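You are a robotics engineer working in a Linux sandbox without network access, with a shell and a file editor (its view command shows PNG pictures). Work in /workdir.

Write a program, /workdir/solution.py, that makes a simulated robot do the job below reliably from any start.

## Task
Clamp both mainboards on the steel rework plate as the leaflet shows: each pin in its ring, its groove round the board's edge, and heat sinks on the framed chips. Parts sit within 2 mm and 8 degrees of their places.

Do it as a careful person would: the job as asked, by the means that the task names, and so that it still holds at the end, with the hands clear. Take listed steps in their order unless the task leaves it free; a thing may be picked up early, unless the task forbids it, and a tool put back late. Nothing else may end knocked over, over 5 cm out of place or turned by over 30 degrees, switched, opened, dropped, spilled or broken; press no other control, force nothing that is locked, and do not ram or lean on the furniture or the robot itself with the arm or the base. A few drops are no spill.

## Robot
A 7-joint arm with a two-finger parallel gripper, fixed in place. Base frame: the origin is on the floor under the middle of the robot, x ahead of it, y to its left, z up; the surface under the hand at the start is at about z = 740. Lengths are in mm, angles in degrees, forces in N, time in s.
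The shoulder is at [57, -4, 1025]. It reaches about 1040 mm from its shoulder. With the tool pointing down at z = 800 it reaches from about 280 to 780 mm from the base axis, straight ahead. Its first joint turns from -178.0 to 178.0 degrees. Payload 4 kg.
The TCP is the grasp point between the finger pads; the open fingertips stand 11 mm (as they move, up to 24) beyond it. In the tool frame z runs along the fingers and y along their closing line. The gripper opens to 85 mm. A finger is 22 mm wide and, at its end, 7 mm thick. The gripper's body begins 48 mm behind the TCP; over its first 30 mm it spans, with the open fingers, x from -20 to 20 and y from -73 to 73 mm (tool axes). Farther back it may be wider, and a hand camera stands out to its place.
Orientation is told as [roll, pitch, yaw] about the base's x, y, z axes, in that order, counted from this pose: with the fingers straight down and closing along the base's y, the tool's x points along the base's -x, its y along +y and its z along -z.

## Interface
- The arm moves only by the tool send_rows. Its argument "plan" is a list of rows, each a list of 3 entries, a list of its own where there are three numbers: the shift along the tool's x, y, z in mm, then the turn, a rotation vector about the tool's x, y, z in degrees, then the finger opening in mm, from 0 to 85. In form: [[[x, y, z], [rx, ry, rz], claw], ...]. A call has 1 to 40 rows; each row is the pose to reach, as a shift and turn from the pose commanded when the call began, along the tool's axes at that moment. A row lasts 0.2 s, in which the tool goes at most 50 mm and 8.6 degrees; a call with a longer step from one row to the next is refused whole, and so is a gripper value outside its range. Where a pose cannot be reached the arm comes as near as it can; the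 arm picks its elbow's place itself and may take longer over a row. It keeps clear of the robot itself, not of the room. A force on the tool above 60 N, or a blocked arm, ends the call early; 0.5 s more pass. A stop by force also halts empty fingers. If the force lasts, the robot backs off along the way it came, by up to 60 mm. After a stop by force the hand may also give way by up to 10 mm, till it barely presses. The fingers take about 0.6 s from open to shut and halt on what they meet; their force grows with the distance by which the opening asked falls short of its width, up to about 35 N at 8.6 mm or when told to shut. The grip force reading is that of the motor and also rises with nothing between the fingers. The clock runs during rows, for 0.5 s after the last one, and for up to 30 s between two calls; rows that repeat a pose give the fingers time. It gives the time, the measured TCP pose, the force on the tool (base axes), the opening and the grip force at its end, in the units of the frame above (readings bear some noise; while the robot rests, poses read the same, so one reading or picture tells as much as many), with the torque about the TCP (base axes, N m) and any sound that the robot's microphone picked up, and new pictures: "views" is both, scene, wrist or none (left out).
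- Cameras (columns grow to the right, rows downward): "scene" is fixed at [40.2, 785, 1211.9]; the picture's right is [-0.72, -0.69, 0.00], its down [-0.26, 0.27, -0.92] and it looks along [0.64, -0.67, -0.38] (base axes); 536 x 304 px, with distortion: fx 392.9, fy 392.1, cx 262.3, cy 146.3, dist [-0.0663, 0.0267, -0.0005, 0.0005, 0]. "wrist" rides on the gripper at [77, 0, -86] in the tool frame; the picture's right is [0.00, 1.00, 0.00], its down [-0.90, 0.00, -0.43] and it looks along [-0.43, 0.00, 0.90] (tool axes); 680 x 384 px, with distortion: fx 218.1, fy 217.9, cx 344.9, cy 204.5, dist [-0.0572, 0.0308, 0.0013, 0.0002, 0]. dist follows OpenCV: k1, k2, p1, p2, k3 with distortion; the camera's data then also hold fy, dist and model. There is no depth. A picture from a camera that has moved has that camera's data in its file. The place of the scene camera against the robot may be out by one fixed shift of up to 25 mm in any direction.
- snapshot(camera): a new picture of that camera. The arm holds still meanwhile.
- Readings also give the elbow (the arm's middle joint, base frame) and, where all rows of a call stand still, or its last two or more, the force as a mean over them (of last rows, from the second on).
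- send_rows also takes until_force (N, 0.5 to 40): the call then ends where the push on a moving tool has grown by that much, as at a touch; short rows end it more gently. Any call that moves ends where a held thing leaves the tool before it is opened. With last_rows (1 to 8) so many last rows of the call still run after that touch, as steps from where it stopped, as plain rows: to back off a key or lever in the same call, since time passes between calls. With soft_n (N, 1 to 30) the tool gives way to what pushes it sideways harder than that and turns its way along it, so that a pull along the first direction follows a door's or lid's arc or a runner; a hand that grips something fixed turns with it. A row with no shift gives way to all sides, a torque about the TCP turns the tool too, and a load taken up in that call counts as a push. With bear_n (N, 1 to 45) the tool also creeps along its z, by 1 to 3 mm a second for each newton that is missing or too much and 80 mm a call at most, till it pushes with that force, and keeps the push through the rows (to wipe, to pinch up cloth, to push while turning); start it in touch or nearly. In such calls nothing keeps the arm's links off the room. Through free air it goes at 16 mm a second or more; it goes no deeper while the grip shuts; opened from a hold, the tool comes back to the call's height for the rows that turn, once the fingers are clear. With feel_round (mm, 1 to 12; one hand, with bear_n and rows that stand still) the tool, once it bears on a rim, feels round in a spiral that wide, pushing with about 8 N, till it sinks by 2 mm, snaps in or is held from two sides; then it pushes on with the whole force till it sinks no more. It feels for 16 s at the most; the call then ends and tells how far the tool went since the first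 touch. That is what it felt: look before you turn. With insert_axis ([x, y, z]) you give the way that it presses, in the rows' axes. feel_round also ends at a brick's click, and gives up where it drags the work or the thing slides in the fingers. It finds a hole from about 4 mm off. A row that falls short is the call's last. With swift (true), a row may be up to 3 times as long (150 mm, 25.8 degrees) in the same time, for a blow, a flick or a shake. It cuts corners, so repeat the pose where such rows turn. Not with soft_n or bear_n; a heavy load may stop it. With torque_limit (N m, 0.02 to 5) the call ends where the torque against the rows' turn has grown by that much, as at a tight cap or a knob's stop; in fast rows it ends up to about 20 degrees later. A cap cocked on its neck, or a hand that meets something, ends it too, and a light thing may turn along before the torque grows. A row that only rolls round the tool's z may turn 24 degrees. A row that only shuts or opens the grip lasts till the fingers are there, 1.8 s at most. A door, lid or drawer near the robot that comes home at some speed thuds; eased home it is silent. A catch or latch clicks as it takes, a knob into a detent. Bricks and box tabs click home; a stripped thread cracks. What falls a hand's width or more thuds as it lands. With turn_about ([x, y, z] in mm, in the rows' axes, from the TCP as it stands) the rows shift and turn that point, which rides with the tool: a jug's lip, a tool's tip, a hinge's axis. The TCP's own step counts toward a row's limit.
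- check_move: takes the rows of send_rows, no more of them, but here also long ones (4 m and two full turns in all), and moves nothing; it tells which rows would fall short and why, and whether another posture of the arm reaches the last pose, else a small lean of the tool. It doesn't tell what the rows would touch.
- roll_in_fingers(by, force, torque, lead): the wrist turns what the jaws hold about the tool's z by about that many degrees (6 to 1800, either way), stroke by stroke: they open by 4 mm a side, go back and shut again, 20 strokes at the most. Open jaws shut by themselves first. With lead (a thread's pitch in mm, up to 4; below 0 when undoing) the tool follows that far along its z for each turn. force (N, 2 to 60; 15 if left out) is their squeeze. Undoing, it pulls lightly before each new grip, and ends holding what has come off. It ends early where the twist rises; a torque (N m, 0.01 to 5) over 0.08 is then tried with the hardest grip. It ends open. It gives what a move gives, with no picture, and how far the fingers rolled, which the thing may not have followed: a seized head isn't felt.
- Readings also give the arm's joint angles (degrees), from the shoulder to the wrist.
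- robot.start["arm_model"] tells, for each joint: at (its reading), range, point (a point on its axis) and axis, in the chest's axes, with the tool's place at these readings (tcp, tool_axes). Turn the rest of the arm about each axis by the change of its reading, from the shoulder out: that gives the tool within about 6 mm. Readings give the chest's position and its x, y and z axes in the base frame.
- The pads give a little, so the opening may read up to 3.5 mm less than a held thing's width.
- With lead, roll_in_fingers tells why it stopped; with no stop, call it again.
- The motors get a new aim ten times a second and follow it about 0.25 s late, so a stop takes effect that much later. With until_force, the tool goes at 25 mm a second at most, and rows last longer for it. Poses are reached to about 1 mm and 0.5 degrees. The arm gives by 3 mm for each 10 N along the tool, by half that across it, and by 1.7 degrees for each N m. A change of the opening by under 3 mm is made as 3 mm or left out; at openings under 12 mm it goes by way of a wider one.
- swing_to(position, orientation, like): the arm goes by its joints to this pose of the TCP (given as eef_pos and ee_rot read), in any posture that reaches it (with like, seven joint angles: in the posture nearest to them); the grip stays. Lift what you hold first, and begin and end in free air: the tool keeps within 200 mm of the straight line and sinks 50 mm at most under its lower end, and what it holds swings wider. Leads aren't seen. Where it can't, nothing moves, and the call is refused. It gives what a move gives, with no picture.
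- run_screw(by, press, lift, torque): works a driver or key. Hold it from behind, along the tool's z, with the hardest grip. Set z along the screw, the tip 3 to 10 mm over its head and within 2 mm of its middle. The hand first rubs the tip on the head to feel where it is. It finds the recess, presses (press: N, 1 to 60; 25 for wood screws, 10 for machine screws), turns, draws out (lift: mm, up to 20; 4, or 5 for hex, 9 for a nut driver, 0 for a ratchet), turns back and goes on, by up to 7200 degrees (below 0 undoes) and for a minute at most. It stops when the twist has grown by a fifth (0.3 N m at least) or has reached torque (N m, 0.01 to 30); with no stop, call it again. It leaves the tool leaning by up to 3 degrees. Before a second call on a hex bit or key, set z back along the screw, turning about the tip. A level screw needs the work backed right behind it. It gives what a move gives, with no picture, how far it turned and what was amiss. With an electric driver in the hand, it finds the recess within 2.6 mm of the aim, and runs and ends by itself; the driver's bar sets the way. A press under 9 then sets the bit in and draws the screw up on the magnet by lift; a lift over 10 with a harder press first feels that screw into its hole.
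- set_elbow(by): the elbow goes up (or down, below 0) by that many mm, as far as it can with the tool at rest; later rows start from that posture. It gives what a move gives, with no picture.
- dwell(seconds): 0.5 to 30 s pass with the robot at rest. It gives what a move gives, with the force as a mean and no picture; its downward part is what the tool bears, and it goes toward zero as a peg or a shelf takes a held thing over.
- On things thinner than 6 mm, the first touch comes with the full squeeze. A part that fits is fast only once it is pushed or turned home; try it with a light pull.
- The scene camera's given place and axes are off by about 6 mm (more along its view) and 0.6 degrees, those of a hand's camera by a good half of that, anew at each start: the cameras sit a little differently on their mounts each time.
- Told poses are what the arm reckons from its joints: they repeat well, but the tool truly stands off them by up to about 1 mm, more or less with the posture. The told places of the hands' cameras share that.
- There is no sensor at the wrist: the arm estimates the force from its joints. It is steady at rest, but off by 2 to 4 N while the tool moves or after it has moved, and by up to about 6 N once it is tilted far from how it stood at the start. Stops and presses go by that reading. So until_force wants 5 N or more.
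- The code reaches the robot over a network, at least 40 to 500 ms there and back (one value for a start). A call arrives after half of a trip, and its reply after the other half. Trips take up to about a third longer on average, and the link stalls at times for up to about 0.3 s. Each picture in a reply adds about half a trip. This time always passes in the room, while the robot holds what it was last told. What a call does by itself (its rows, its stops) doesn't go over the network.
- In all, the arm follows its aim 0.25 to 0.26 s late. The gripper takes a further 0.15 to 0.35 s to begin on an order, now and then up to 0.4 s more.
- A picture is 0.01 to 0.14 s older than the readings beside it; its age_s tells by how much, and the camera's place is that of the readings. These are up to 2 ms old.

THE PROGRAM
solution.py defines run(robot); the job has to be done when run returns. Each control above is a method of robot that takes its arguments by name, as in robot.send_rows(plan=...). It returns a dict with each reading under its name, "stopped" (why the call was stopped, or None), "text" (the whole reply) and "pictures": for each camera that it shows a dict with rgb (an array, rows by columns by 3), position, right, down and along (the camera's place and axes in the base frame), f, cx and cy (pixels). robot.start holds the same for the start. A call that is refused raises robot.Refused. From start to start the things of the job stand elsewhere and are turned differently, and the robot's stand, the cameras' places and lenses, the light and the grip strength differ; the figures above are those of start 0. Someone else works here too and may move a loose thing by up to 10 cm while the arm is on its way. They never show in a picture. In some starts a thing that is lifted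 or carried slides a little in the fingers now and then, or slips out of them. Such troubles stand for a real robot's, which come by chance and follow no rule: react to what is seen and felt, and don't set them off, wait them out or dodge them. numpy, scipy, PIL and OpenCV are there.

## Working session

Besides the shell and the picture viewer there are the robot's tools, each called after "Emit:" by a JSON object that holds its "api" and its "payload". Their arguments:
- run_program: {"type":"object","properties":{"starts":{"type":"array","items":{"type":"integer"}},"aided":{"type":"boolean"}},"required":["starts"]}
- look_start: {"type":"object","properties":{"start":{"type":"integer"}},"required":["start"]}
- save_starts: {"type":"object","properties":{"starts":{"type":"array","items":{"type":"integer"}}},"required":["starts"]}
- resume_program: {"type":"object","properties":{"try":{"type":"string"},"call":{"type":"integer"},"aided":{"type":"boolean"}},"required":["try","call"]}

Start 0 reads:
clock: 0.0
eef_pos: [412.5, 104.3, 1091.7]
ee_rot: [-0.1, -0.1, 0.1]
force: [0.0, 0.0, 0.0]
moment: [0.0, 0.0, 0.0]
opening: 85.2
grip_force: 0.0
joint angles: [-38.9, 26.0, -83.6, 88.4, 26.0, 88.6, 135.5]
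elbow: [192.0, -120.9, 1405.8]
chest position: [-0.0, 0.0, 1024.8]
chest axes: [[1.0, 0.0004, 0.0], [-0.0004, 1.0, 0.0], [0.0, 0.0, 1.0]]
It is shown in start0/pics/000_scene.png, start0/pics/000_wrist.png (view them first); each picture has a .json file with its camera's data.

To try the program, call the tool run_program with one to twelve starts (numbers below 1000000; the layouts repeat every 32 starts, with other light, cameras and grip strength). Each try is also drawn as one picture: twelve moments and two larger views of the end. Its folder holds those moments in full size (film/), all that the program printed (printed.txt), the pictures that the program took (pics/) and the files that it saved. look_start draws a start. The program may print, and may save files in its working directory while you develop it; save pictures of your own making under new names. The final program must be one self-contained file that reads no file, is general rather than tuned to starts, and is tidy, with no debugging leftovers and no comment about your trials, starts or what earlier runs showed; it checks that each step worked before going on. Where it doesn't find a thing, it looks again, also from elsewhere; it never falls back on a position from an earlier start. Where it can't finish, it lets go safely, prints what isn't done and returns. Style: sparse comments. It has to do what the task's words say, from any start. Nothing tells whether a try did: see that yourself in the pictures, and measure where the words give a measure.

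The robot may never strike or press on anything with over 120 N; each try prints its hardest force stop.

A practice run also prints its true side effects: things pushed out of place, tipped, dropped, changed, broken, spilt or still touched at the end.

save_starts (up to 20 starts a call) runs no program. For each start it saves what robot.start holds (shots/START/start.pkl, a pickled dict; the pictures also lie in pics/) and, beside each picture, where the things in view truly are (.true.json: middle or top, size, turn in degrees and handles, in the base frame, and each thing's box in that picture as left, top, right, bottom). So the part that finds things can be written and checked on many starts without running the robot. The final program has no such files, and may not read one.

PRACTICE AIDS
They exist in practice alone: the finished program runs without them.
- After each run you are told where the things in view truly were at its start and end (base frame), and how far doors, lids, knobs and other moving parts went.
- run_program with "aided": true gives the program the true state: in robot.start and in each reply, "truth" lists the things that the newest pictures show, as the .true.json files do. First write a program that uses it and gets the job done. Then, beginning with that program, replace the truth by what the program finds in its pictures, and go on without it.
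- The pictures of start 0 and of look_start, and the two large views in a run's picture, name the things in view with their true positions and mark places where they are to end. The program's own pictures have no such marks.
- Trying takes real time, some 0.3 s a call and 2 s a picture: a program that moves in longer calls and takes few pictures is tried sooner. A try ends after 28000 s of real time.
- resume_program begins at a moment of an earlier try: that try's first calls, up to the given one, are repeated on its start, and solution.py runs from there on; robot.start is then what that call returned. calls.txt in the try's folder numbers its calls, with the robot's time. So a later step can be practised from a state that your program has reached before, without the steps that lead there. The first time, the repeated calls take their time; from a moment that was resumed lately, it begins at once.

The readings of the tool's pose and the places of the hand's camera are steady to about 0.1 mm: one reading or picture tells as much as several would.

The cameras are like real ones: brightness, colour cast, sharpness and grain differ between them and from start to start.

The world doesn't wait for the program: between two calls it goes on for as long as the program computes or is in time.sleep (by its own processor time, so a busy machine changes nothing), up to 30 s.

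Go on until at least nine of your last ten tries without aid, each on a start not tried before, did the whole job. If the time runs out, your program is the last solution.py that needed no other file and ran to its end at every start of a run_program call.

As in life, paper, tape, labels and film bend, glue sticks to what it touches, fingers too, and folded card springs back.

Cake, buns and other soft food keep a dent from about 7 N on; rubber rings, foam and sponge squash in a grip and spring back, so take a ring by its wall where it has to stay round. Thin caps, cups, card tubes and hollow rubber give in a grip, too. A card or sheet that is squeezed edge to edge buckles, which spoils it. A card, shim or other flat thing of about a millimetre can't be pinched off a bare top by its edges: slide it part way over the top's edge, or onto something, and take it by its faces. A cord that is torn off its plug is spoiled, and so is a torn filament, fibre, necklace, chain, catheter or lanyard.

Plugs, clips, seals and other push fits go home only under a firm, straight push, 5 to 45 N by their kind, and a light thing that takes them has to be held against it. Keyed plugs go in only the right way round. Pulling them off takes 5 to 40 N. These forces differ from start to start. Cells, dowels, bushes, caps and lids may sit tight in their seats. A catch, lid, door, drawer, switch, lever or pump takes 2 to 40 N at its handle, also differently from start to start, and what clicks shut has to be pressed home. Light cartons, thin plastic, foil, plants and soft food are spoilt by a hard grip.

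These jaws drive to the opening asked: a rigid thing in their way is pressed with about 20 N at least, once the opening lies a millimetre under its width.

```bash
cd /workdir; ls -laR . | head -50; cat start0/pics/*.json; nproc; free -g
```

```text
.:
total 16
drwxr-xr-x  4 agent agent 4096 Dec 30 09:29 .
drwxr-xr-x 22 root  root  4096 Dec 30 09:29 ..
drwxr-xr-x  2 agent agent 4096 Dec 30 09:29 pics
drwxr-xr-x  3 agent agent 4096 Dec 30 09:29 start0

./pics:
total 8
drwxr-xr-x 2 agent agent 4096 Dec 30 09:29 .
drwxr-xr-x 4 agent agent 4096 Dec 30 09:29 ..

./start0:
total 12
drwxr-xr-x 3 agent agent 4096 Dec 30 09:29 .
drwxr-xr-x 4 agent agent 4096 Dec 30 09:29 ..
drwxr-xr-x 2 agent agent 4096 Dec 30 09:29 pics

./start0/pics:
total 512
drwxr-xr-x 2 agent agent   4096 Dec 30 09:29 .
drwxr-xr-x 3 agent agent   4096 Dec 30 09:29 ..
-rw-r--r-- 1 agent agent    275 Jan  1  1970 000_scene.json
-rw-r--r-- 1 agent agent 222885 Jan  1  1970 000_scene.png
-rw-r--r-- 1 agent agent    271 Jan  1  1970 000_wrist.json
-rw-r--r-- 1 agent agent 282086 Jan  1  1970 000_wrist.png
{"position": [40.2, 785.0, 1211.9], "right": [-0.7192, -0.6948, 0.0], "down": [-0.2641, 0.2734, -0.9249], "along": [0.6426, -0.6652, -0.3801], "f": 392.9, "cx": 262.3, "cy": 146.3, "fy": 392.1, "dist": [-0.0663, 0.0267, -0.0005, 0.0005, 0], "model": "radial", "age_s": 0.068}{"position": [335.5, 104.5, 1177.5], "right": [-0.0022, 1.0, -0.0008], "down": [0.9017, 0.0024, 0.4323], "along": [0.4323, 0.0003, -0.9017], "f": 218.1, "cx": 344.9, "cy": 204.5, "fy": 217.9, "dist": [-0.0572, 0.0308, 0.0013, 0.0002, 0], "model": "radial", "age_s": 0.05}2
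               total        used        free      shared  buff/cache   available
Mem:               3           0           3           0           0           3
Swap:              0           0           0
```

View /workdir/start0/pics/000_scene.png

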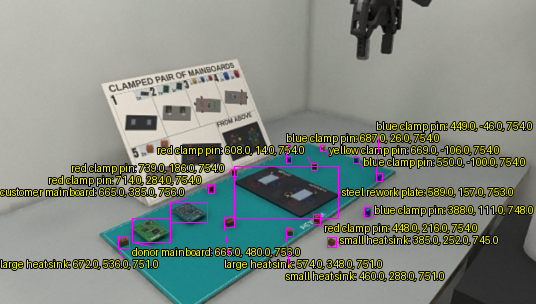

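View /workdir/start0/pics/000_wrist.png

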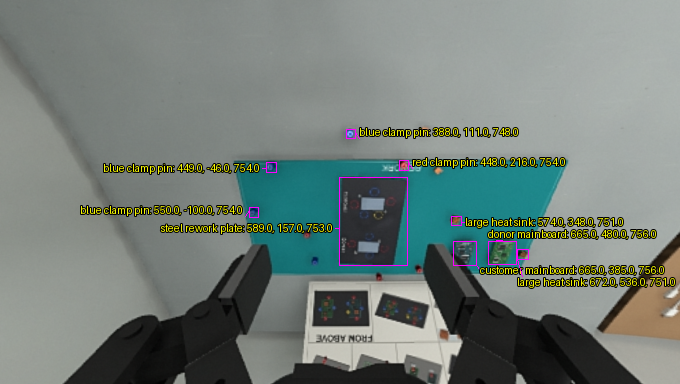

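Emit:
{"api": "save_starts", "payload": {"starts": [0,1,2,3,4,5,6,7,8,9,10,11,12,13,14,15]}}

```text
shots/0: start.pkl, pics/000_scene.true.json, pics/000_wrist.true.json
shots/1: start.pkl, pics/000_scene.true.json, pics/000_wrist.true.json
shots/2: start.pkl, pics/000_scene.true.json, pics/000_wrist.true.json
shots/3: start.pkl, pics/000_scene.true.json, pics/000_wrist.true.json
shots/4: start.pkl, pics/000_scene.true.json, pics/000_wrist.true.json
shots/5: start.pkl, pics/000_scene.true.json, pics/000_wrist.true.json
shots/6: start.pkl, pics/000_scene.true.json, pics/000_wrist.true.json
shots/7: start.pkl, pics/000_scene.true.json, pics/000_wrist.true.json
shots/8: start.pkl, pics/000_scene.true.json, pics/000_wrist.true.json
shots/9: start.pkl, pics/000_scene.true.json, pics/000_wrist.true.json
shots/10: start.pkl, pics/000_scene.true.json, pics/000_wrist.true.json
shots/11: start.pkl, pics/000_scene.true.json, pics/000_wrist.true.json
shots/12: start.pkl, pics/000_scene.true.json, pics/000_wrist.true.json
shots/13: start.pkl, pics/000_scene.true.json, pics/000_wrist.true.json
shots/14: start.pkl, pics/000_scene.true.json, pics/000_wrist.true.json
shots/15: start.pkl, pics/000_scene.true.json, pics/000_wrist.true.json
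```

Emit:
{"api": "look_start", "payload": {"start": 1}}

```text
clock: 0.0
eef_pos: [475.5, 263.2, 1043.8]
ee_rot: [0.0, 0.0, 0.0]
force: [0.0, 0.0, 0.0]
moment: [0.0, 0.0, 0.0]
opening: 85.3
grip_force: 0.1
joint angles: [21.1, 26.9, -18.5, 73.3, 8.3, 81.1, 141.1]
elbow: [238.0, 62.9, 1401.0]
chest position: [0.0, 0.1, 1024.9]
chest axes: [[1.0, 0.0004, 0.0], [-0.0004, 1.0, 0.0], [0.0, 0.0, 1.0]]
pictures: runs/002_start1/pics/000_scene.png, runs/002_start1/pics/000_wrist.png
```

```bash
cd /workdir; ls shots/0 shots/0/pics; cat shots/0/pics/000_scene.true.json; echo; cat shots/0/pics/000_wrist.true.json; python3 -c "
import pickle
d=pickle.load(open('shots/0/start.pkl','rb'))
for k,v in d.items():
    if k=='pictures':
        for c,p in v.items(): print(c,{a:(b if a!='rgb' else b.shape) for a,b in p.items()})
    else: print(k,':',v)
"; python3 -V; python3 -c "import cv2,scipy,numpy;print(cv2.__version__,scipy.__version__,numpy.__version__)"; pip list 2>/dev/null
```

```text
shots/0:
pics
start.pkl

shots/0/pics:
000_scene.json
000_scene.png
000_scene.true.json
000_wrist.json
000_wrist.png
000_wrist.true.json
{"time_s": 0.0, "things": [{"name": "customer mainboard", "centre": [665.0, 385.0, 756.0], "size": [46.0, 70.0, 3.0], "yaw": -90.0, "tilt": 0, "foot_top_z": [754.0, 757.0], "box": [170, 202, 207, 222]}, {"name": "donor mainboard", "centre": [665.0, 480.0, 756.0], "size": [46.0, 70.0, 3.0], "yaw": -90.0, "tilt": 0, "foot_top_z": [754.0, 757.0], "box": [132, 218, 170, 242]}, {"name": "steel rework plate", "centre": [589.0, 157.0, 753.0], "size": [224.0, 136.0, 13.0], "yaw": -2.0, "tilt": 0, "foot_top_z": [746.0, 759.0], "box": [234, 166, 338, 218]}, {"name": "red clamp pin", "centre": [608.0, 14.0, 754.0], "size": [15.0, 15.0, 16.0], "yaw": 77.0, "tilt": 0, "foot_top_z":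 [746.0, 762.0], "box": [311, 163, 317, 170]}, {"name": "red clamp pin", "centre": [714.0, 284.0, 754.0], "size": [15.0, 15.0, 16.0], "yaw": -162.0, "tilt": 0, "foot_top_z": [746.0, 762.0], "box": [208, 184, 214, 193]}, {"name": "blue clamp pin", "centre": [388.0, 111.0, 748.0], "size": [15.0, 15.0, 16.0], "yaw": 80.0, "tilt": 0, "foot_top_z": [740.0, 756.0], "box": [364, 207, 371, 217]}, {"name": "blue clamp pin", "centre": [550.0, -100.0, 754.0], "size": [15.0, 15.0, 16.0], "yaw": 57.0, "tilt": 0, "foot_top_z": [746.0, 762.0], "box": [353, 157, 359, 163]}, {"name": "yellow clamp pin", "centre": [669.0, -106.0, 754.0], "size": [15.0, 15.0, 16.0], "yaw": 39.0, "tilt": 0, "foot_top_z": [746.0, 762.0], "box": [320, 145, 325, 151]}, {"name": "red clamp pin", "centre": [448.0, 216.0, 754.0], "size": [15.0, 15.0, 16.0], "yaw": 66.0, "tilt": 0, "foot_top_z": [746.0, 762.0], "box": [313, 214, 320, 224]}, {"name": "red clamp pin", "centre": [739.0, 186.0, 754.0], "size": [15.0, 15.0, 16.0], "yaw": -166.0, "tilt": 0, "foot_top_z": [746.0, 762.0], "box": [231, 169, 237, 176]}, {"name": "blue clamp pin", "centre": [687.0, 26.0, 754.0], "size": [15.0, 15.0, 16.0], "yaw": -12.0, "tilt": 0, "foot_top_z": [746.0, 762.0], "box": [286, 156, 291, 163]}, {"name": "blue clamp pin", "centre": [449.0, -46.0, 754.0], "size": [15.0, 15.0, 16.0], "yaw": 128.0, "tilt": 0, "foot_top_z": [746.0, 762.0], "box": [376, 173, 382, 181]}, {"name": "large heat sink", "centre": [574.0, 348.0, 751.0], "size": [16.0, 16.0, 11.0], "yaw": 165.0, "tilt": 0, "foot_top_z": [746.0, 757.0], "box": [224, 217, 234, 227]}, {"name": "small heat sink", "centre": [385.0, 252.0, 745.0], "size": [11.0, 11.0, 11.0], "yaw": 176.0, "tilt": 0, "foot_top_z": [740.0, 751.0], "box": [327, 237, 336, 247]}, {"name": "large heat sink",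 "centre": [672.0, 536.0, 751.0], "size": [16.0, 16.0, 11.0], "yaw": 78.0, "tilt": 0, "foot_top_z": [746.0, 757.0], "box": [118, 236, 129, 248]}, {"name": "small heat sink", "centre": [460.0, 288.0, 751.0], "size": [11.0, 11.0, 11.0], "yaw": 142.0, "tilt": 0, "foot_top_z": [746.0, 757.0], "box": [286, 228, 293, 236]}]}
{"time_s": 0.0, "things": [{"name": "customer mainboard", "centre": [665.0, 385.0, 756.0], "size": [46.0, 70.0, 3.0], "yaw": -90.0, "tilt": 0, "foot_top_z": [754.0, 757.0], "box": [453, 241, 476, 265]}, {"name": "donor mainboard", "centre": [665.0, 480.0, 756.0], "size": [46.0, 70.0, 3.0], "yaw": -90.0, "tilt": 0, "foot_top_z": [754.0, 757.0], "box": [488, 241, 516, 264]}, {"name": "steel rework plate", "centre": [589.0, 157.0, 753.0], "size": [224.0, 136.0, 13.0], "yaw": -2.0, "tilt": 0, "foot_top_z": [746.0, 759.0], "box": [339, 177, 407, 265]}, {"name": "red clamp pin", "centre": [608.0, 14.0, 754.0], "size": [15.0, 15.0, 16.0], "yaw": 77.0, "tilt": 0, "foot_top_z": [746.0, 762.0]}, {"name": "red clamp pin", "centre": [714.0, 284.0, 754.0], "size": [15.0, 15.0, 16.0], "yaw": -162.0, "tilt": 0, "foot_top_z": [746.0, 762.0]}, {"name": "blue clamp pin", "centre": [388.0, 111.0, 748.0], "size": [15.0, 15.0, 16.0], "yaw": 80.0, "tilt": 0, "foot_top_z": [740.0, 756.0], "box": [346, 129, 355, 138]}, {"name": "blue clamp pin", "centre": [550.0, -100.0, 754.0], "size": [15.0, 15.0, 16.0], "yaw": 57.0, "tilt": 0, "foot_top_z": [746.0, 762.0], "box": [249, 207, 258, 217]}, {"name": "yellow clamp pin", "centre": [669.0, -106.0, 754.0], "size": [15.0, 15.0, 16.0], "yaw": 39.0, "tilt": 0, "foot_top_z": [746.0, 762.0]}, {"name": "red clamp pin", "centre": [448.0, 216.0, 754.0], "size": [15.0, 15.0, 16.0], "yaw": 66.0, "tilt": 0, "foot_top_z": [746.0, 762.0], "box": [399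, 160, 408, 170]}, {"name": "red clamp pin", "centre": [739.0, 186.0, 754.0], "size": [15.0, 15.0, 16.0], "yaw": -166.0, "tilt": 0, "foot_top_z": [746.0, 762.0]}, {"name": "blue clamp pin", "centre": [687.0, 26.0, 754.0], "size": [15.0, 15.0, 16.0], "yaw": -12.0, "tilt": 0, "foot_top_z": [746.0, 762.0]}, {"name": "blue clamp pin", "centre": [449.0, -46.0, 754.0], "size": [15.0, 15.0, 16.0], "yaw": 128.0, "tilt": 0, "foot_top_z": [746.0, 762.0], "box": [266, 162, 276, 172]}, {"name": "large heat sink", "centre": [574.0, 348.0, 751.0], "size": [16.0, 16.0, 11.0], "yaw": 165.0, "tilt": 0, "foot_top_z": [746.0, 757.0], "box": [451, 216, 461, 225]}, {"name": "small heat sink", "centre": [385.0, 252.0, 745.0], "size": [11.0, 11.0, 11.0], "yaw": 176.0, "tilt": 0, "foot_top_z": [740.0, 751.0]}, {"name": "large heat sink", "centre": [672.0, 536.0, 751.0], "size": [16.0, 16.0, 11.0], "yaw": 78.0, "tilt": 0, "foot_top_z": [746.0, 757.0], "box": [517, 249, 528, 259]}, {"name": "small heat sink", "centre": [460.0, 288.0, 751.0], "size": [11.0, 11.0, 11.0], "yaw": 142.0, "tilt": 0, "foot_top_z": [746.0, 757.0]}]}stopped : None
text : clock: 0.0
eef_pos: [412.5, 104.3, 1091.7]
ee_rot: [-0.1, -0.1, 0.1]
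force: [0.0, 0.0, 0.0]
moment: [0.0, 0.0, 0.0]
opening: 85.2
grip_force: 0.0
joint angles: [-38.9, 26.0, -83.6, 88.4, 26.0, 88.6, 135.5]
elbow: [192.0, -120.9, 1405.8]
chest position: [-0.0, 0.0, 1024.8]
chest axes: [[1.0, 0.0004, 0.0], [-0.0004, 1.0, 0.0], [0.0, 0.0, 1.0]]
clock : 0.0
eef_pos : [412.5, 104.3, 1091.7]
ee_rot : [-0.1, -0.1, 0.1]
force : [0.0, 0.0, 0.0]
moment : [0.0, 0.0, 0.0]
opening : 85.2
grip_force : 0.0
joint angles : [-38.9, 26.0, -83.6, 88.4, 26.0, 88.6, 135.5]
elbow : [192.0, -120.9, 1405.8]
chest position : [-0.0, 0.0, 1024.8]
chest axes : [[1.0, 0.0004, 0.0], [-0.0004, 1.0, 0.0], [0.0, 0.0, 1.0]]
scene {'position': array([  40.2,  785. , 1211.9]), 'right': array([-0.7192, -0.6948,  0.    ]), 'down': array([-0.2641,  0.2734, -0.9249]), 'along': array([ 0.6426, -0.6652, -0.3801]), 'f': 392.9, 'cx': 262.3, 'cy': 146.3, 'fy': 392.1, 'dist': array([-0.0663,  0.0267, -0.0005,  0.0005,  0.    ]), 'model': 'radial', 'age_s': 0.068, 'rgb': (304, 536, 3)}
wrist {'position': array([ 335.5,  104.5, 1177.5]), 'right': array([-2.2e-03,  1.0e+00, -8.0e-04]), 'down': array([0.9017, 0.0024, 0.4323]), 'along': array([ 4.323e-01,  3.000e-04, -9.017e-01]), 'f': 218.1, 'cx': 344.9, 'cy': 204.5, 'fy': 217.9, 'dist': array([-0.0572,  0.0308,  0.0013,  0.0002,  0.    ]), 'model': 'radial', 'age_s': 0.05, 'rgb': (384, 680, 3)}
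arm_model : {'at': [-38.89, 25.99, -83.56, 88.38, 25.98, 88.58, 135.51], 'range': [[-175.0, 175.0], [-126.0, 126.0], [-175.0, 175.0], [2.0, 145.0], [-175.0, 175.0], [-117.0, 117.0], [-175.0, 175.0]], 'point': [[60.0, 0.0, -128.4], [56.6, -4.2, 0.0], [124.4, -67.0, 189.1], [192.2, -120.8, 381.0], [336.5, 29.7, 378.8], [411.8, 104.2, 376.3], [412.1, 104.1, 208.9]], 'axis': [[0.0, 0.0, 1.0], [0.6278, 0.7784, 0.0], [-0.3411, 0.2751, -0.8989], [-0.6248, 0.648, 0.4355], [-0.7117, -0.7021, 0.0237], [-0.7023, 0.7118, -0.0027], [-0.0026, 0.0012, 1.0]], 'slides': [False, False, False, False, False, False, False], 'tcp': [412.5, 103.9, 66.8], 'tool_axes': [[-1.0, -0.0022, -0.0026], [-0.0022, 1.0, -0.0012], [0.0026, -0.0012, -1.0]]}
Python 3.13.15
4.12.0 1.16.1 2.3.5
```

View /workdir/runs/002_start1/pics/000_scene.png

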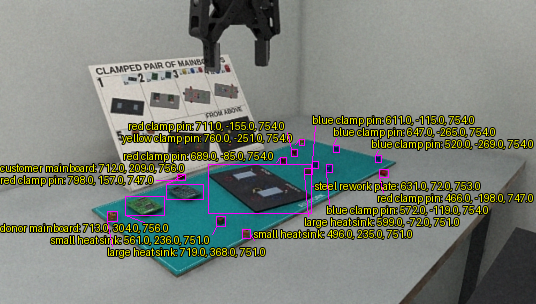

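View /workdir/runs/002_start1/pics/000_wrist.png

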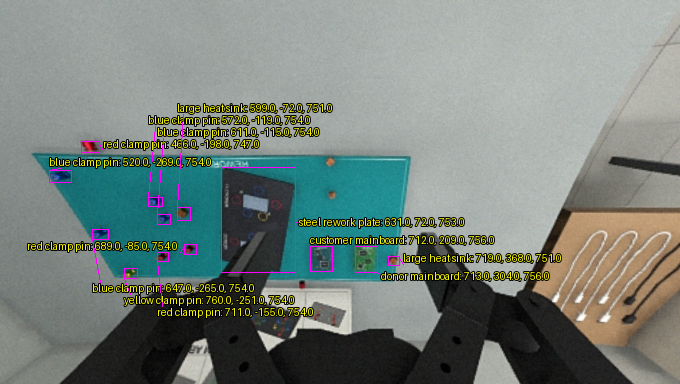

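```bash
cd /workdir; cat > ls.py <<'E'
import pickle,json,numpy as np,sys
from scipy.spatial.transform import Rotation as R
np.set_printoptions(precision=2,suppress=True,linewidth=200)
for s in range(int(sys.argv[1]),int(sys.argv[2])):
    d=pickle.load(open(f'shots/{s}/start.pkl','rb'))
    Rt=R.from_euler('xyz',d['ee_rot'],degrees=True).as_matrix()@np.diag([-1,1,-1])
    w=d['pictures']['wrist']; sc=d['pictures']['scene']
    print(s,d['eef_pos'],d['ee_rot'],'cam',Rt.T@(w['position']-d['eef_pos']),Rt.T@w['along'],Rt.T@w['right'],w['f'],w['rgb'].shape,'scene',sc['position'],sc['f'],sc['rgb'].shape, d['chest position'])
    t=json.load(open(f'shots/{s}/pics/000_scene.true.json'))['things']
    if len(sys.argv)>3:
      for x in t: print('    ',x['name'],x['centre'],x['size'],x['yaw'],x['tilt'],x['foot_top_z'])
E
python3 ls.py 0 16; python3 ls.py 1 4 v
python3 -c "
import pickle,cv2,numpy as np
d=pickle.load(open('shots/0/start.pkl','rb'))
a=d['pictures']['scene']['rgb'][40:290,80:420]
cv2.imwrite('pics/a.png',cv2.resize(a[...,::-1],None,fx=4,fy=4,interpolation=cv2.INTER_CUBIC))
a=d['pictures']['wrist']['rgb'][110:384,220:580]
cv2.imwrite('pics/b.png',cv2.resize(a[::-1,::-1,::-1],None,fx=4,fy=4,interpolation=cv2.INTER_CUBIC))
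"
```

```text
0 [412.5, 104.3, 1091.7] [-0.1, -0.1, 0.1] cam [ 76.85   0.18 -85.93] [-0.43  0.    0.9 ] [ 0.  1. -0.] 218.1 (384, 680, 3) scene [  40.2  785.  1211.9] 392.9 (304, 536, 3) [-0.0, 0.0, 1024.8]
1 [475.5, 263.2, 1043.8] [0.0, 0.0, 0.0] cam [ 77.4   0.5 -85.8] [-0.43  0.    0.9 ] [-0.  1. -0.] 218.1 (384, 680, 3) scene [  48.9  645.6 1107.6] 392.9 (304, 536, 3) [0.0, 0.1, 1024.9]
2 [481.2, -135.3, 1060.3] [0.0, 0.0, 0.0] cam [ 76.4   0.2 -85.8] [-0.43  0.    0.9 ] [-0.  1. -0.] 218.1 (384, 680, 3) scene [ 256.3  115.3 1671.7] 392.9 (304, 536, 3) [0.1, 0.0, 1024.7]
3 [452.7, 300.6, 1057.3] [0.0, 0.0, 0.0] cam [ 77.1  -0.7 -86.1] [-0.43 -0.    0.9 ] [0. 1. 0.] 218.1 (384, 680, 3) scene [ 229.6  742.3 1133.7] 392.9 (304, 536, 3) [-0.0, -0.1, 1024.9]
4 [476.7, -260.9, 1024.8] [-0.1, -0.1, 0.0] cam [ 76.45   0.45 -86.13] [-0.43  0.    0.9 ] [ 0.  1. -0.] 218.1 (384, 680, 3) scene [ 301.2  770.9 1228.5] 359.0 (304, 536, 3) [0.0, -0.1, 1024.8]
5 [507.5, -194.0, 1013.6] [0.0, 0.0, 0.1] cam [ 76.1    0.03 -85.9 ] [-0.43  0.    0.9 ] [ 0.  1. -0.] 218.1 (384, 680, 3) scene [ 192.8  670.6 1094.7] 392.8 (304, 536, 3) [-0.0, 0.0, 1024.9]
6 [395.2, -232.2, 984.8] [-0.1, -0.2, 0.0] cam [ 77.2    0.55 -86.17] [-0.43  0.    0.9 ] [-0.  1. -0.] 218.1 (384, 680, 3) scene [  98.   756.2 1173.1] 382.6 (304, 536, 3) [-0.1, -0.2, 1024.8]
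7 [381.2, 245.4, 1002.8] [0.0, 0.0, 0.0] cam [ 76.9   0.5 -86.3] [-0.43  0.    0.9 ] [ 0.  1. -0.] 218.1 (384, 680, 3) scene [   5.1  716.4 1122.8] 392.9 (304, 536, 3) [0.1, 0.0, 1024.8]
8 [364.1, 281.0, 1079.7] [0.0, -0.1, -0.1] cam [ 77.45   0.16 -85.94] [-0.43 -0.    0.9 ] [0. 1. 0.] 218.1 (384, 680, 3) scene [  77.1  714.2 1058.1] 392.9 (304, 536, 3) [0.1, 0.0, 1024.8]
9 [502.0, -207.8, 1057.3] [0.0, 0.0, 0.0] cam [ 76.3   0.4 -86.1] [-0.43  0.    0.9 ] [-0.  1. -0.] 218.1 (384, 680, 3) scene [ 384.1   70.8 1704.8] 392.9 (304, 536, 3) [0.1, -0.0, 1024.6]
10 [456.5, -53.4, 1083.5] [0.1, 0.0, 0.1] cam [ 76.6    0.98 -86.2 ] [-0.43 -0.    0.9 ] [-0.  1.  0.] 218.1 (384, 680, 3) scene [ 108.6  679.5 1112. ] 375.6 (304, 536, 3) [-0.1, -0.1, 1024.7]
11 [322.6, 310.9, 1084.6] [0.0, -0.2, 0.0] cam [ 77.2    0.   -86.07] [-0.43 -0.    0.9 ] [-0.  1.  0.] 218.1 (384, 680, 3) scene [  65.6  618.1 1215. ] 392.9 (304, 536, 3) [0.0, 0.1, 1024.8]
12 [453.0, 78.4, 1050.0] [0.0, 0.1, 0.1] cam [ 77.75   0.14 -86.16] [-0.43  0.    0.9 ] [-0.  1. -0.] 218.1 (384, 680, 3) scene [  57.7  610.9 1228.9] 392.9 (304, 536, 3) [0.0, -0.0, 1024.7]
13 [458.2, -36.8, 1040.6] [0.0, 0.0, 0.0] cam [ 76.4   0.2 -86.1] [-0.43  0.    0.9 ] [-0.  1. -0.] 218.1 (384, 680, 3) scene [ 109.   594.6 1055.3] 382.2 (304, 536, 3) [0.1, -0.0, 1024.7]
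14 [509.7, -189.0, 995.7] [0.0, 0.0, 0.0] cam [ 77.4   0.4 -85.8] [-0.43  0.    0.9 ] [-0.  1. -0.] 218.1 (384, 680, 3) scene [  86.4  554.  1237.8] 356.2 (304, 536, 3) [0.1, -0.1, 1024.8]
15 [428.7, -165.7, 1056.7] [0.1, 0.1, 0.0] cam [ 76.35  -0.25 -86.17] [-0.43 -0.    0.9 ] [-0.  1.  0.] 218.1 (384, 680, 3) scene [  48.2  639.1 1091.1] 392.9 (304, 536, 3) [0.3, 0.1, 1024.9]
1 [475.5, 263.2, 1043.8] [0.0, 0.0, 0.0] cam [ 77.4   0.5 -85.8] [-0.43  0.    0.9 ] [-0.  1. -0.] 218.1 (384, 680, 3) scene [  48.9  645.6 1107.6] 392.9 (304, 536, 3) [0.0, 0.1, 1024.9]
     customer mainboard [712.0, 209.0, 756.0] [46.0, 70.0, 3.0] -91.0 0 [754.0, 757.0]
     donor mainboard [713.0, 304.0, 756.0] [46.0, 70.0, 3.0] -91.0 0 [754.0, 757.0]
     steel rework plate [631.0, 72.0, 753.0] [224.0, 136.0, 13.0] -15.0 0 [746.0, 759.0]
     red clamp pin [798.0, 157.0, 747.0] [15.0, 15.0, 16.0] -91.0 90 [737.0, 758.0]
     red clamp pin [689.0, -85.0, 754.0] [15.0, 15.0, 16.0] 23.0 0 [746.0, 762.0]
     blue clamp pin [520.0, -269.0, 754.0] [15.0, 15.0, 16.0] 45.0 0 [746.0, 762.0]
     blue clamp pin [647.0, -265.0, 754.0] [15.0, 15.0, 16.0] -95.0 0 [746.0, 762.0]
     yellow clamp pin [760.0, -251.0, 754.0] [15.0, 15.0, 16.0] 40.0 0 [746.0, 762.0]
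     red clamp pin [466.0, -198.0, 747.0] [15.0, 15.0, 16.0] 87.0 90 [737.0, 758.0]
     red clamp pin [711.0, -155.0, 754.0] [15.0, 15.0, 16.0] -118.0 0 [746.0, 762.0]
     blue clamp pin [611.0, -115.0, 754.0] [15.0, 15.0, 16.0] 69.0 0 [746.0, 762.0]
     blue clamp pin [572.0, -119.0, 754.0] [15.0, 15.0, 16.0] 73.0 0 [746.0, 762.0]
     large heat sink [599.0, -72.0, 751.0] [16.0, 16.0, 11.0] -45.0 0 [746.0, 757.0]
     small heat sink [561.0, 236.0, 751.0] [11.0, 11.0, 11.0] -85.0 0 [746.0, 757.0]
     large heat sink [719.0, 368.0, 751.0] [16.0, 16.0, 11.0] 150.0 0 [746.0, 757.0]
     small heat sink [496.0, 235.0, 751.0] [11.0, 11.0, 11.0] 143.0 0 [746.0, 757.0]
2 [481.2, -135.3, 1060.3] [0.0, 0.0, 0.0] cam [ 76.4   0.2 -85.8] [-0.43  0.    0.9 ] [-0.  1. -0.] 218.1 (384, 680, 3) scene [ 256.3  115.3 1671.7] 392.9 (304, 536, 3) [0.1, 0.0, 1024.7]
     customer mainboard [715.0, 285.0, 756.0] [46.0, 70.0, 3.0] -90.0 0 [754.0, 757.0]
     donor mainboard [715.0, 380.0, 756.0] [46.0, 70.0, 3.0] -90.0 0 [754.0, 757.0]
     steel rework plate [625.0, 115.0, 753.0] [224.0, 136.0, 13.0] -90.0 0 [746.0, 759.0]
     red clamp pin [672.0, -96.0, 754.0] [15.0, 15.0, 16.0] 38.0 0 [746.0, 762.0]
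     red clamp pin [746.0, -46.0, 754.0] [15.0, 15.0, 16.0] 97.0 0 [746.0, 762.0]
     blue clamp pin [396.0, -84.0, 748.0] [15.0, 15.0, 16.0] 11.0 0 [740.0, 756.0]
     blue clamp pin [643.0, -141.0, 754.0] [15.0, 15.0, 16.0] 77.0 0 [746.0, 762.0]
     yellow clamp pin [758.0, -202.0, 754.0] [15.0, 15.0, 16.0] -62.0 0 [746.0, 762.0]
     red clamp pin [511.0, -162.0, 754.0] [15.0, 15.0, 16.0] 160.0 0 [746.0, 762.0]
     red clamp pin [721.0, -8.0, 754.0] [15.0, 15.0, 16.0] -80.0 0 [746.0, 762.0]
     blue clamp pin [763.0, 104.0, 754.0] [15.0, 15.0, 16.0] 83.0 0 [746.0, 762.0]
     blue clamp pin [576.0, -128.0, 754.0] [15.0, 15.0, 16.0] 39.0 0 [746.0, 762.0]
     large heat sink [606.0, -21.0, 751.0] [16.0, 16.0, 11.0] 154.0 0 [746.0, 757.0]
     small heat sink [370.0, 365.0, 745.0] [11.0, 11.0, 11.0] -156.0 0 [740.0, 751.0]
     large heat sink [647.0, 411.0, 751.0] [16.0, 16.0, 11.0] -47.0 0 [746.0, 757.0]
     small heat sink [521.0, 245.0, 751.0] [11.0, 11.0, 11.0] 1.0 0 [746.0, 757.0]
3 [452.7, 300.6, 1057.3] [0.0, 0.0, 0.0] cam [ 77.1  -0.7 -86.1] [-0.43 -0.    0.9 ] [0. 1. 0.] 218.1 (384, 680, 3) scene [ 229.6  742.3 1133.7] 392.9 (304, 536, 3) [-0.0, -0.1, 1024.9]
     customer mainboard [715.0, 235.0, 756.0] [46.0, 70.0, 3.0] -90.0 0 [754.0, 757.0]
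     donor mainboard [715.0, 330.0, 756.0] [46.0, 70.0, 3.0] -90.0 0 [754.0, 757.0]
     steel rework plate [625.0, 65.0, 753.0] [224.0, 136.0, 13.0] -90.0 0 [746.0, 759.0]
     red clamp pin [722.0, 98.0, 754.0] [15.0, 15.0, 16.0] -27.0 0 [746.0, 762.0]
     red clamp pin [762.0, -22.0, 754.0] [15.0, 15.0, 16.0] 153.0 0 [746.0, 762.0]
     blue clamp pin [585.0, -221.0, 754.0] [15.0, 15.0, 16.0] 31.0 0 [746.0, 762.0]
     blue clamp pin [704.0, -270.0, 754.0] [15.0, 15.0, 16.0] 150.0 0 [746.0, 762.0]
     yellow clamp pin [778.0, -239.0, 754.0] [15.0, 15.0, 16.0] 31.0 0 [746.0, 762.0]
     red clamp pin [455.0, 123.0, 748.0] [15.0, 15.0, 16.0] -22.0 0 [740.0, 756.0]
     red clamp pin [773.0, 92.0, 754.0] [15.0, 15.0, 16.0] 135.0 0 [746.0, 762.0]
     blue clamp pin [748.0, 150.0, 754.0] [15.0, 15.0, 16.0] 101.0 0 [746.0, 762.0]
     blue clamp pin [514.0, 7.0, 754.0] [15.0, 15.0, 16.0] 178.0 0 [746.0, 762.0]
     large heat sink [718.0, 64.0, 751.0] [16.0, 16.0, 11.0] 16.0 0 [746.0, 757.0]
     small heat sink [504.0, 76.0, 751.0] [11.0, 11.0, 11.0] -11.0 0 [746.0, 757.0]
     large heat sink [804.0, 331.0, 745.0] [16.0, 16.0, 11.0] 114.0 0 [740.0, 751.0]
     small heat sink [500.0, 285.0, 751.0] [11.0, 11.0, 11.0] 28.0 0 [746.0, 757.0]
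```

View /workdir/pics/a.png

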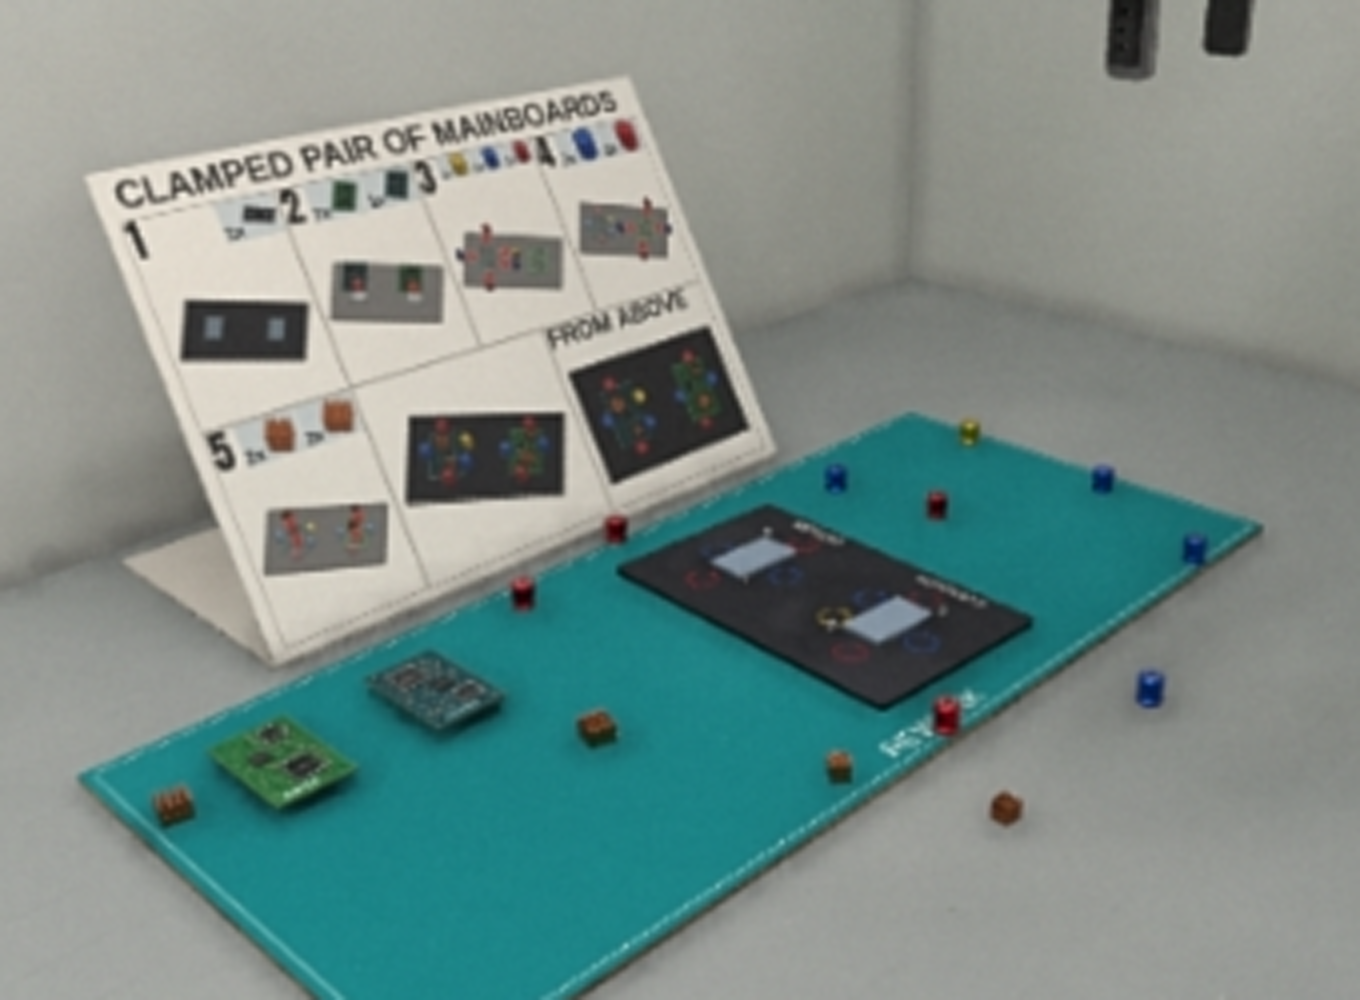

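View /workdir/pics/b.png

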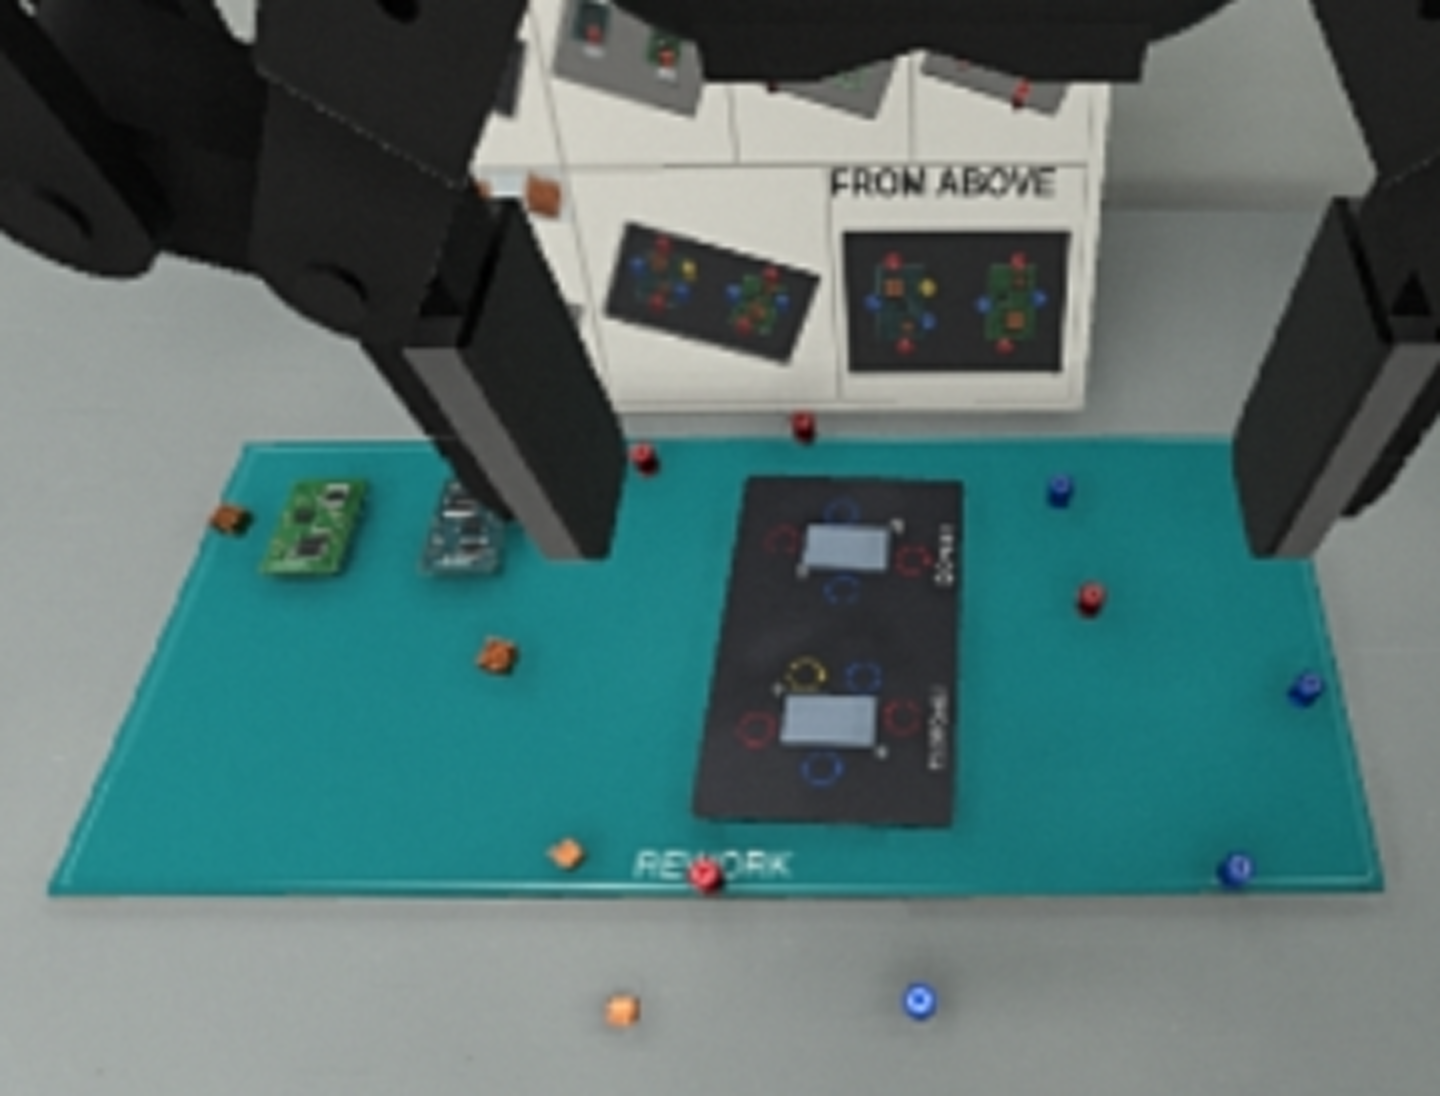

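```bash
cd /workdir; cat > mont.py <<'E'
import pickle,cv2,numpy as np,sys
cam=sys.argv[1]; ss=list(map(int,sys.argv[2:]))
ims=[]
for s in ss:
    d=pickle.load(open(f'shots/{s}/start.pkl','rb'))
    a=d['pictures'][cam]['rgb'][...,::-1].copy()
    cv2.putText(a,str(s),(5,25),0,0.9,(0,0,255),2); ims.append(a)
while len(ims)%3: ims.append(ims[0]*0)
cv2.imwrite(f'pics/m_{cam}.png',np.vstack([np.hstack(ims[i:i+3]) for i in range(0,len(ims),3)]))
E
python3 mont.py wrist 0 1 2 3 4 5 6 7 8 9 10 11; python3 mont.py scene 0 1 2 3 4 5 6 7 8 9 10 11
```

```text
(no output)
```

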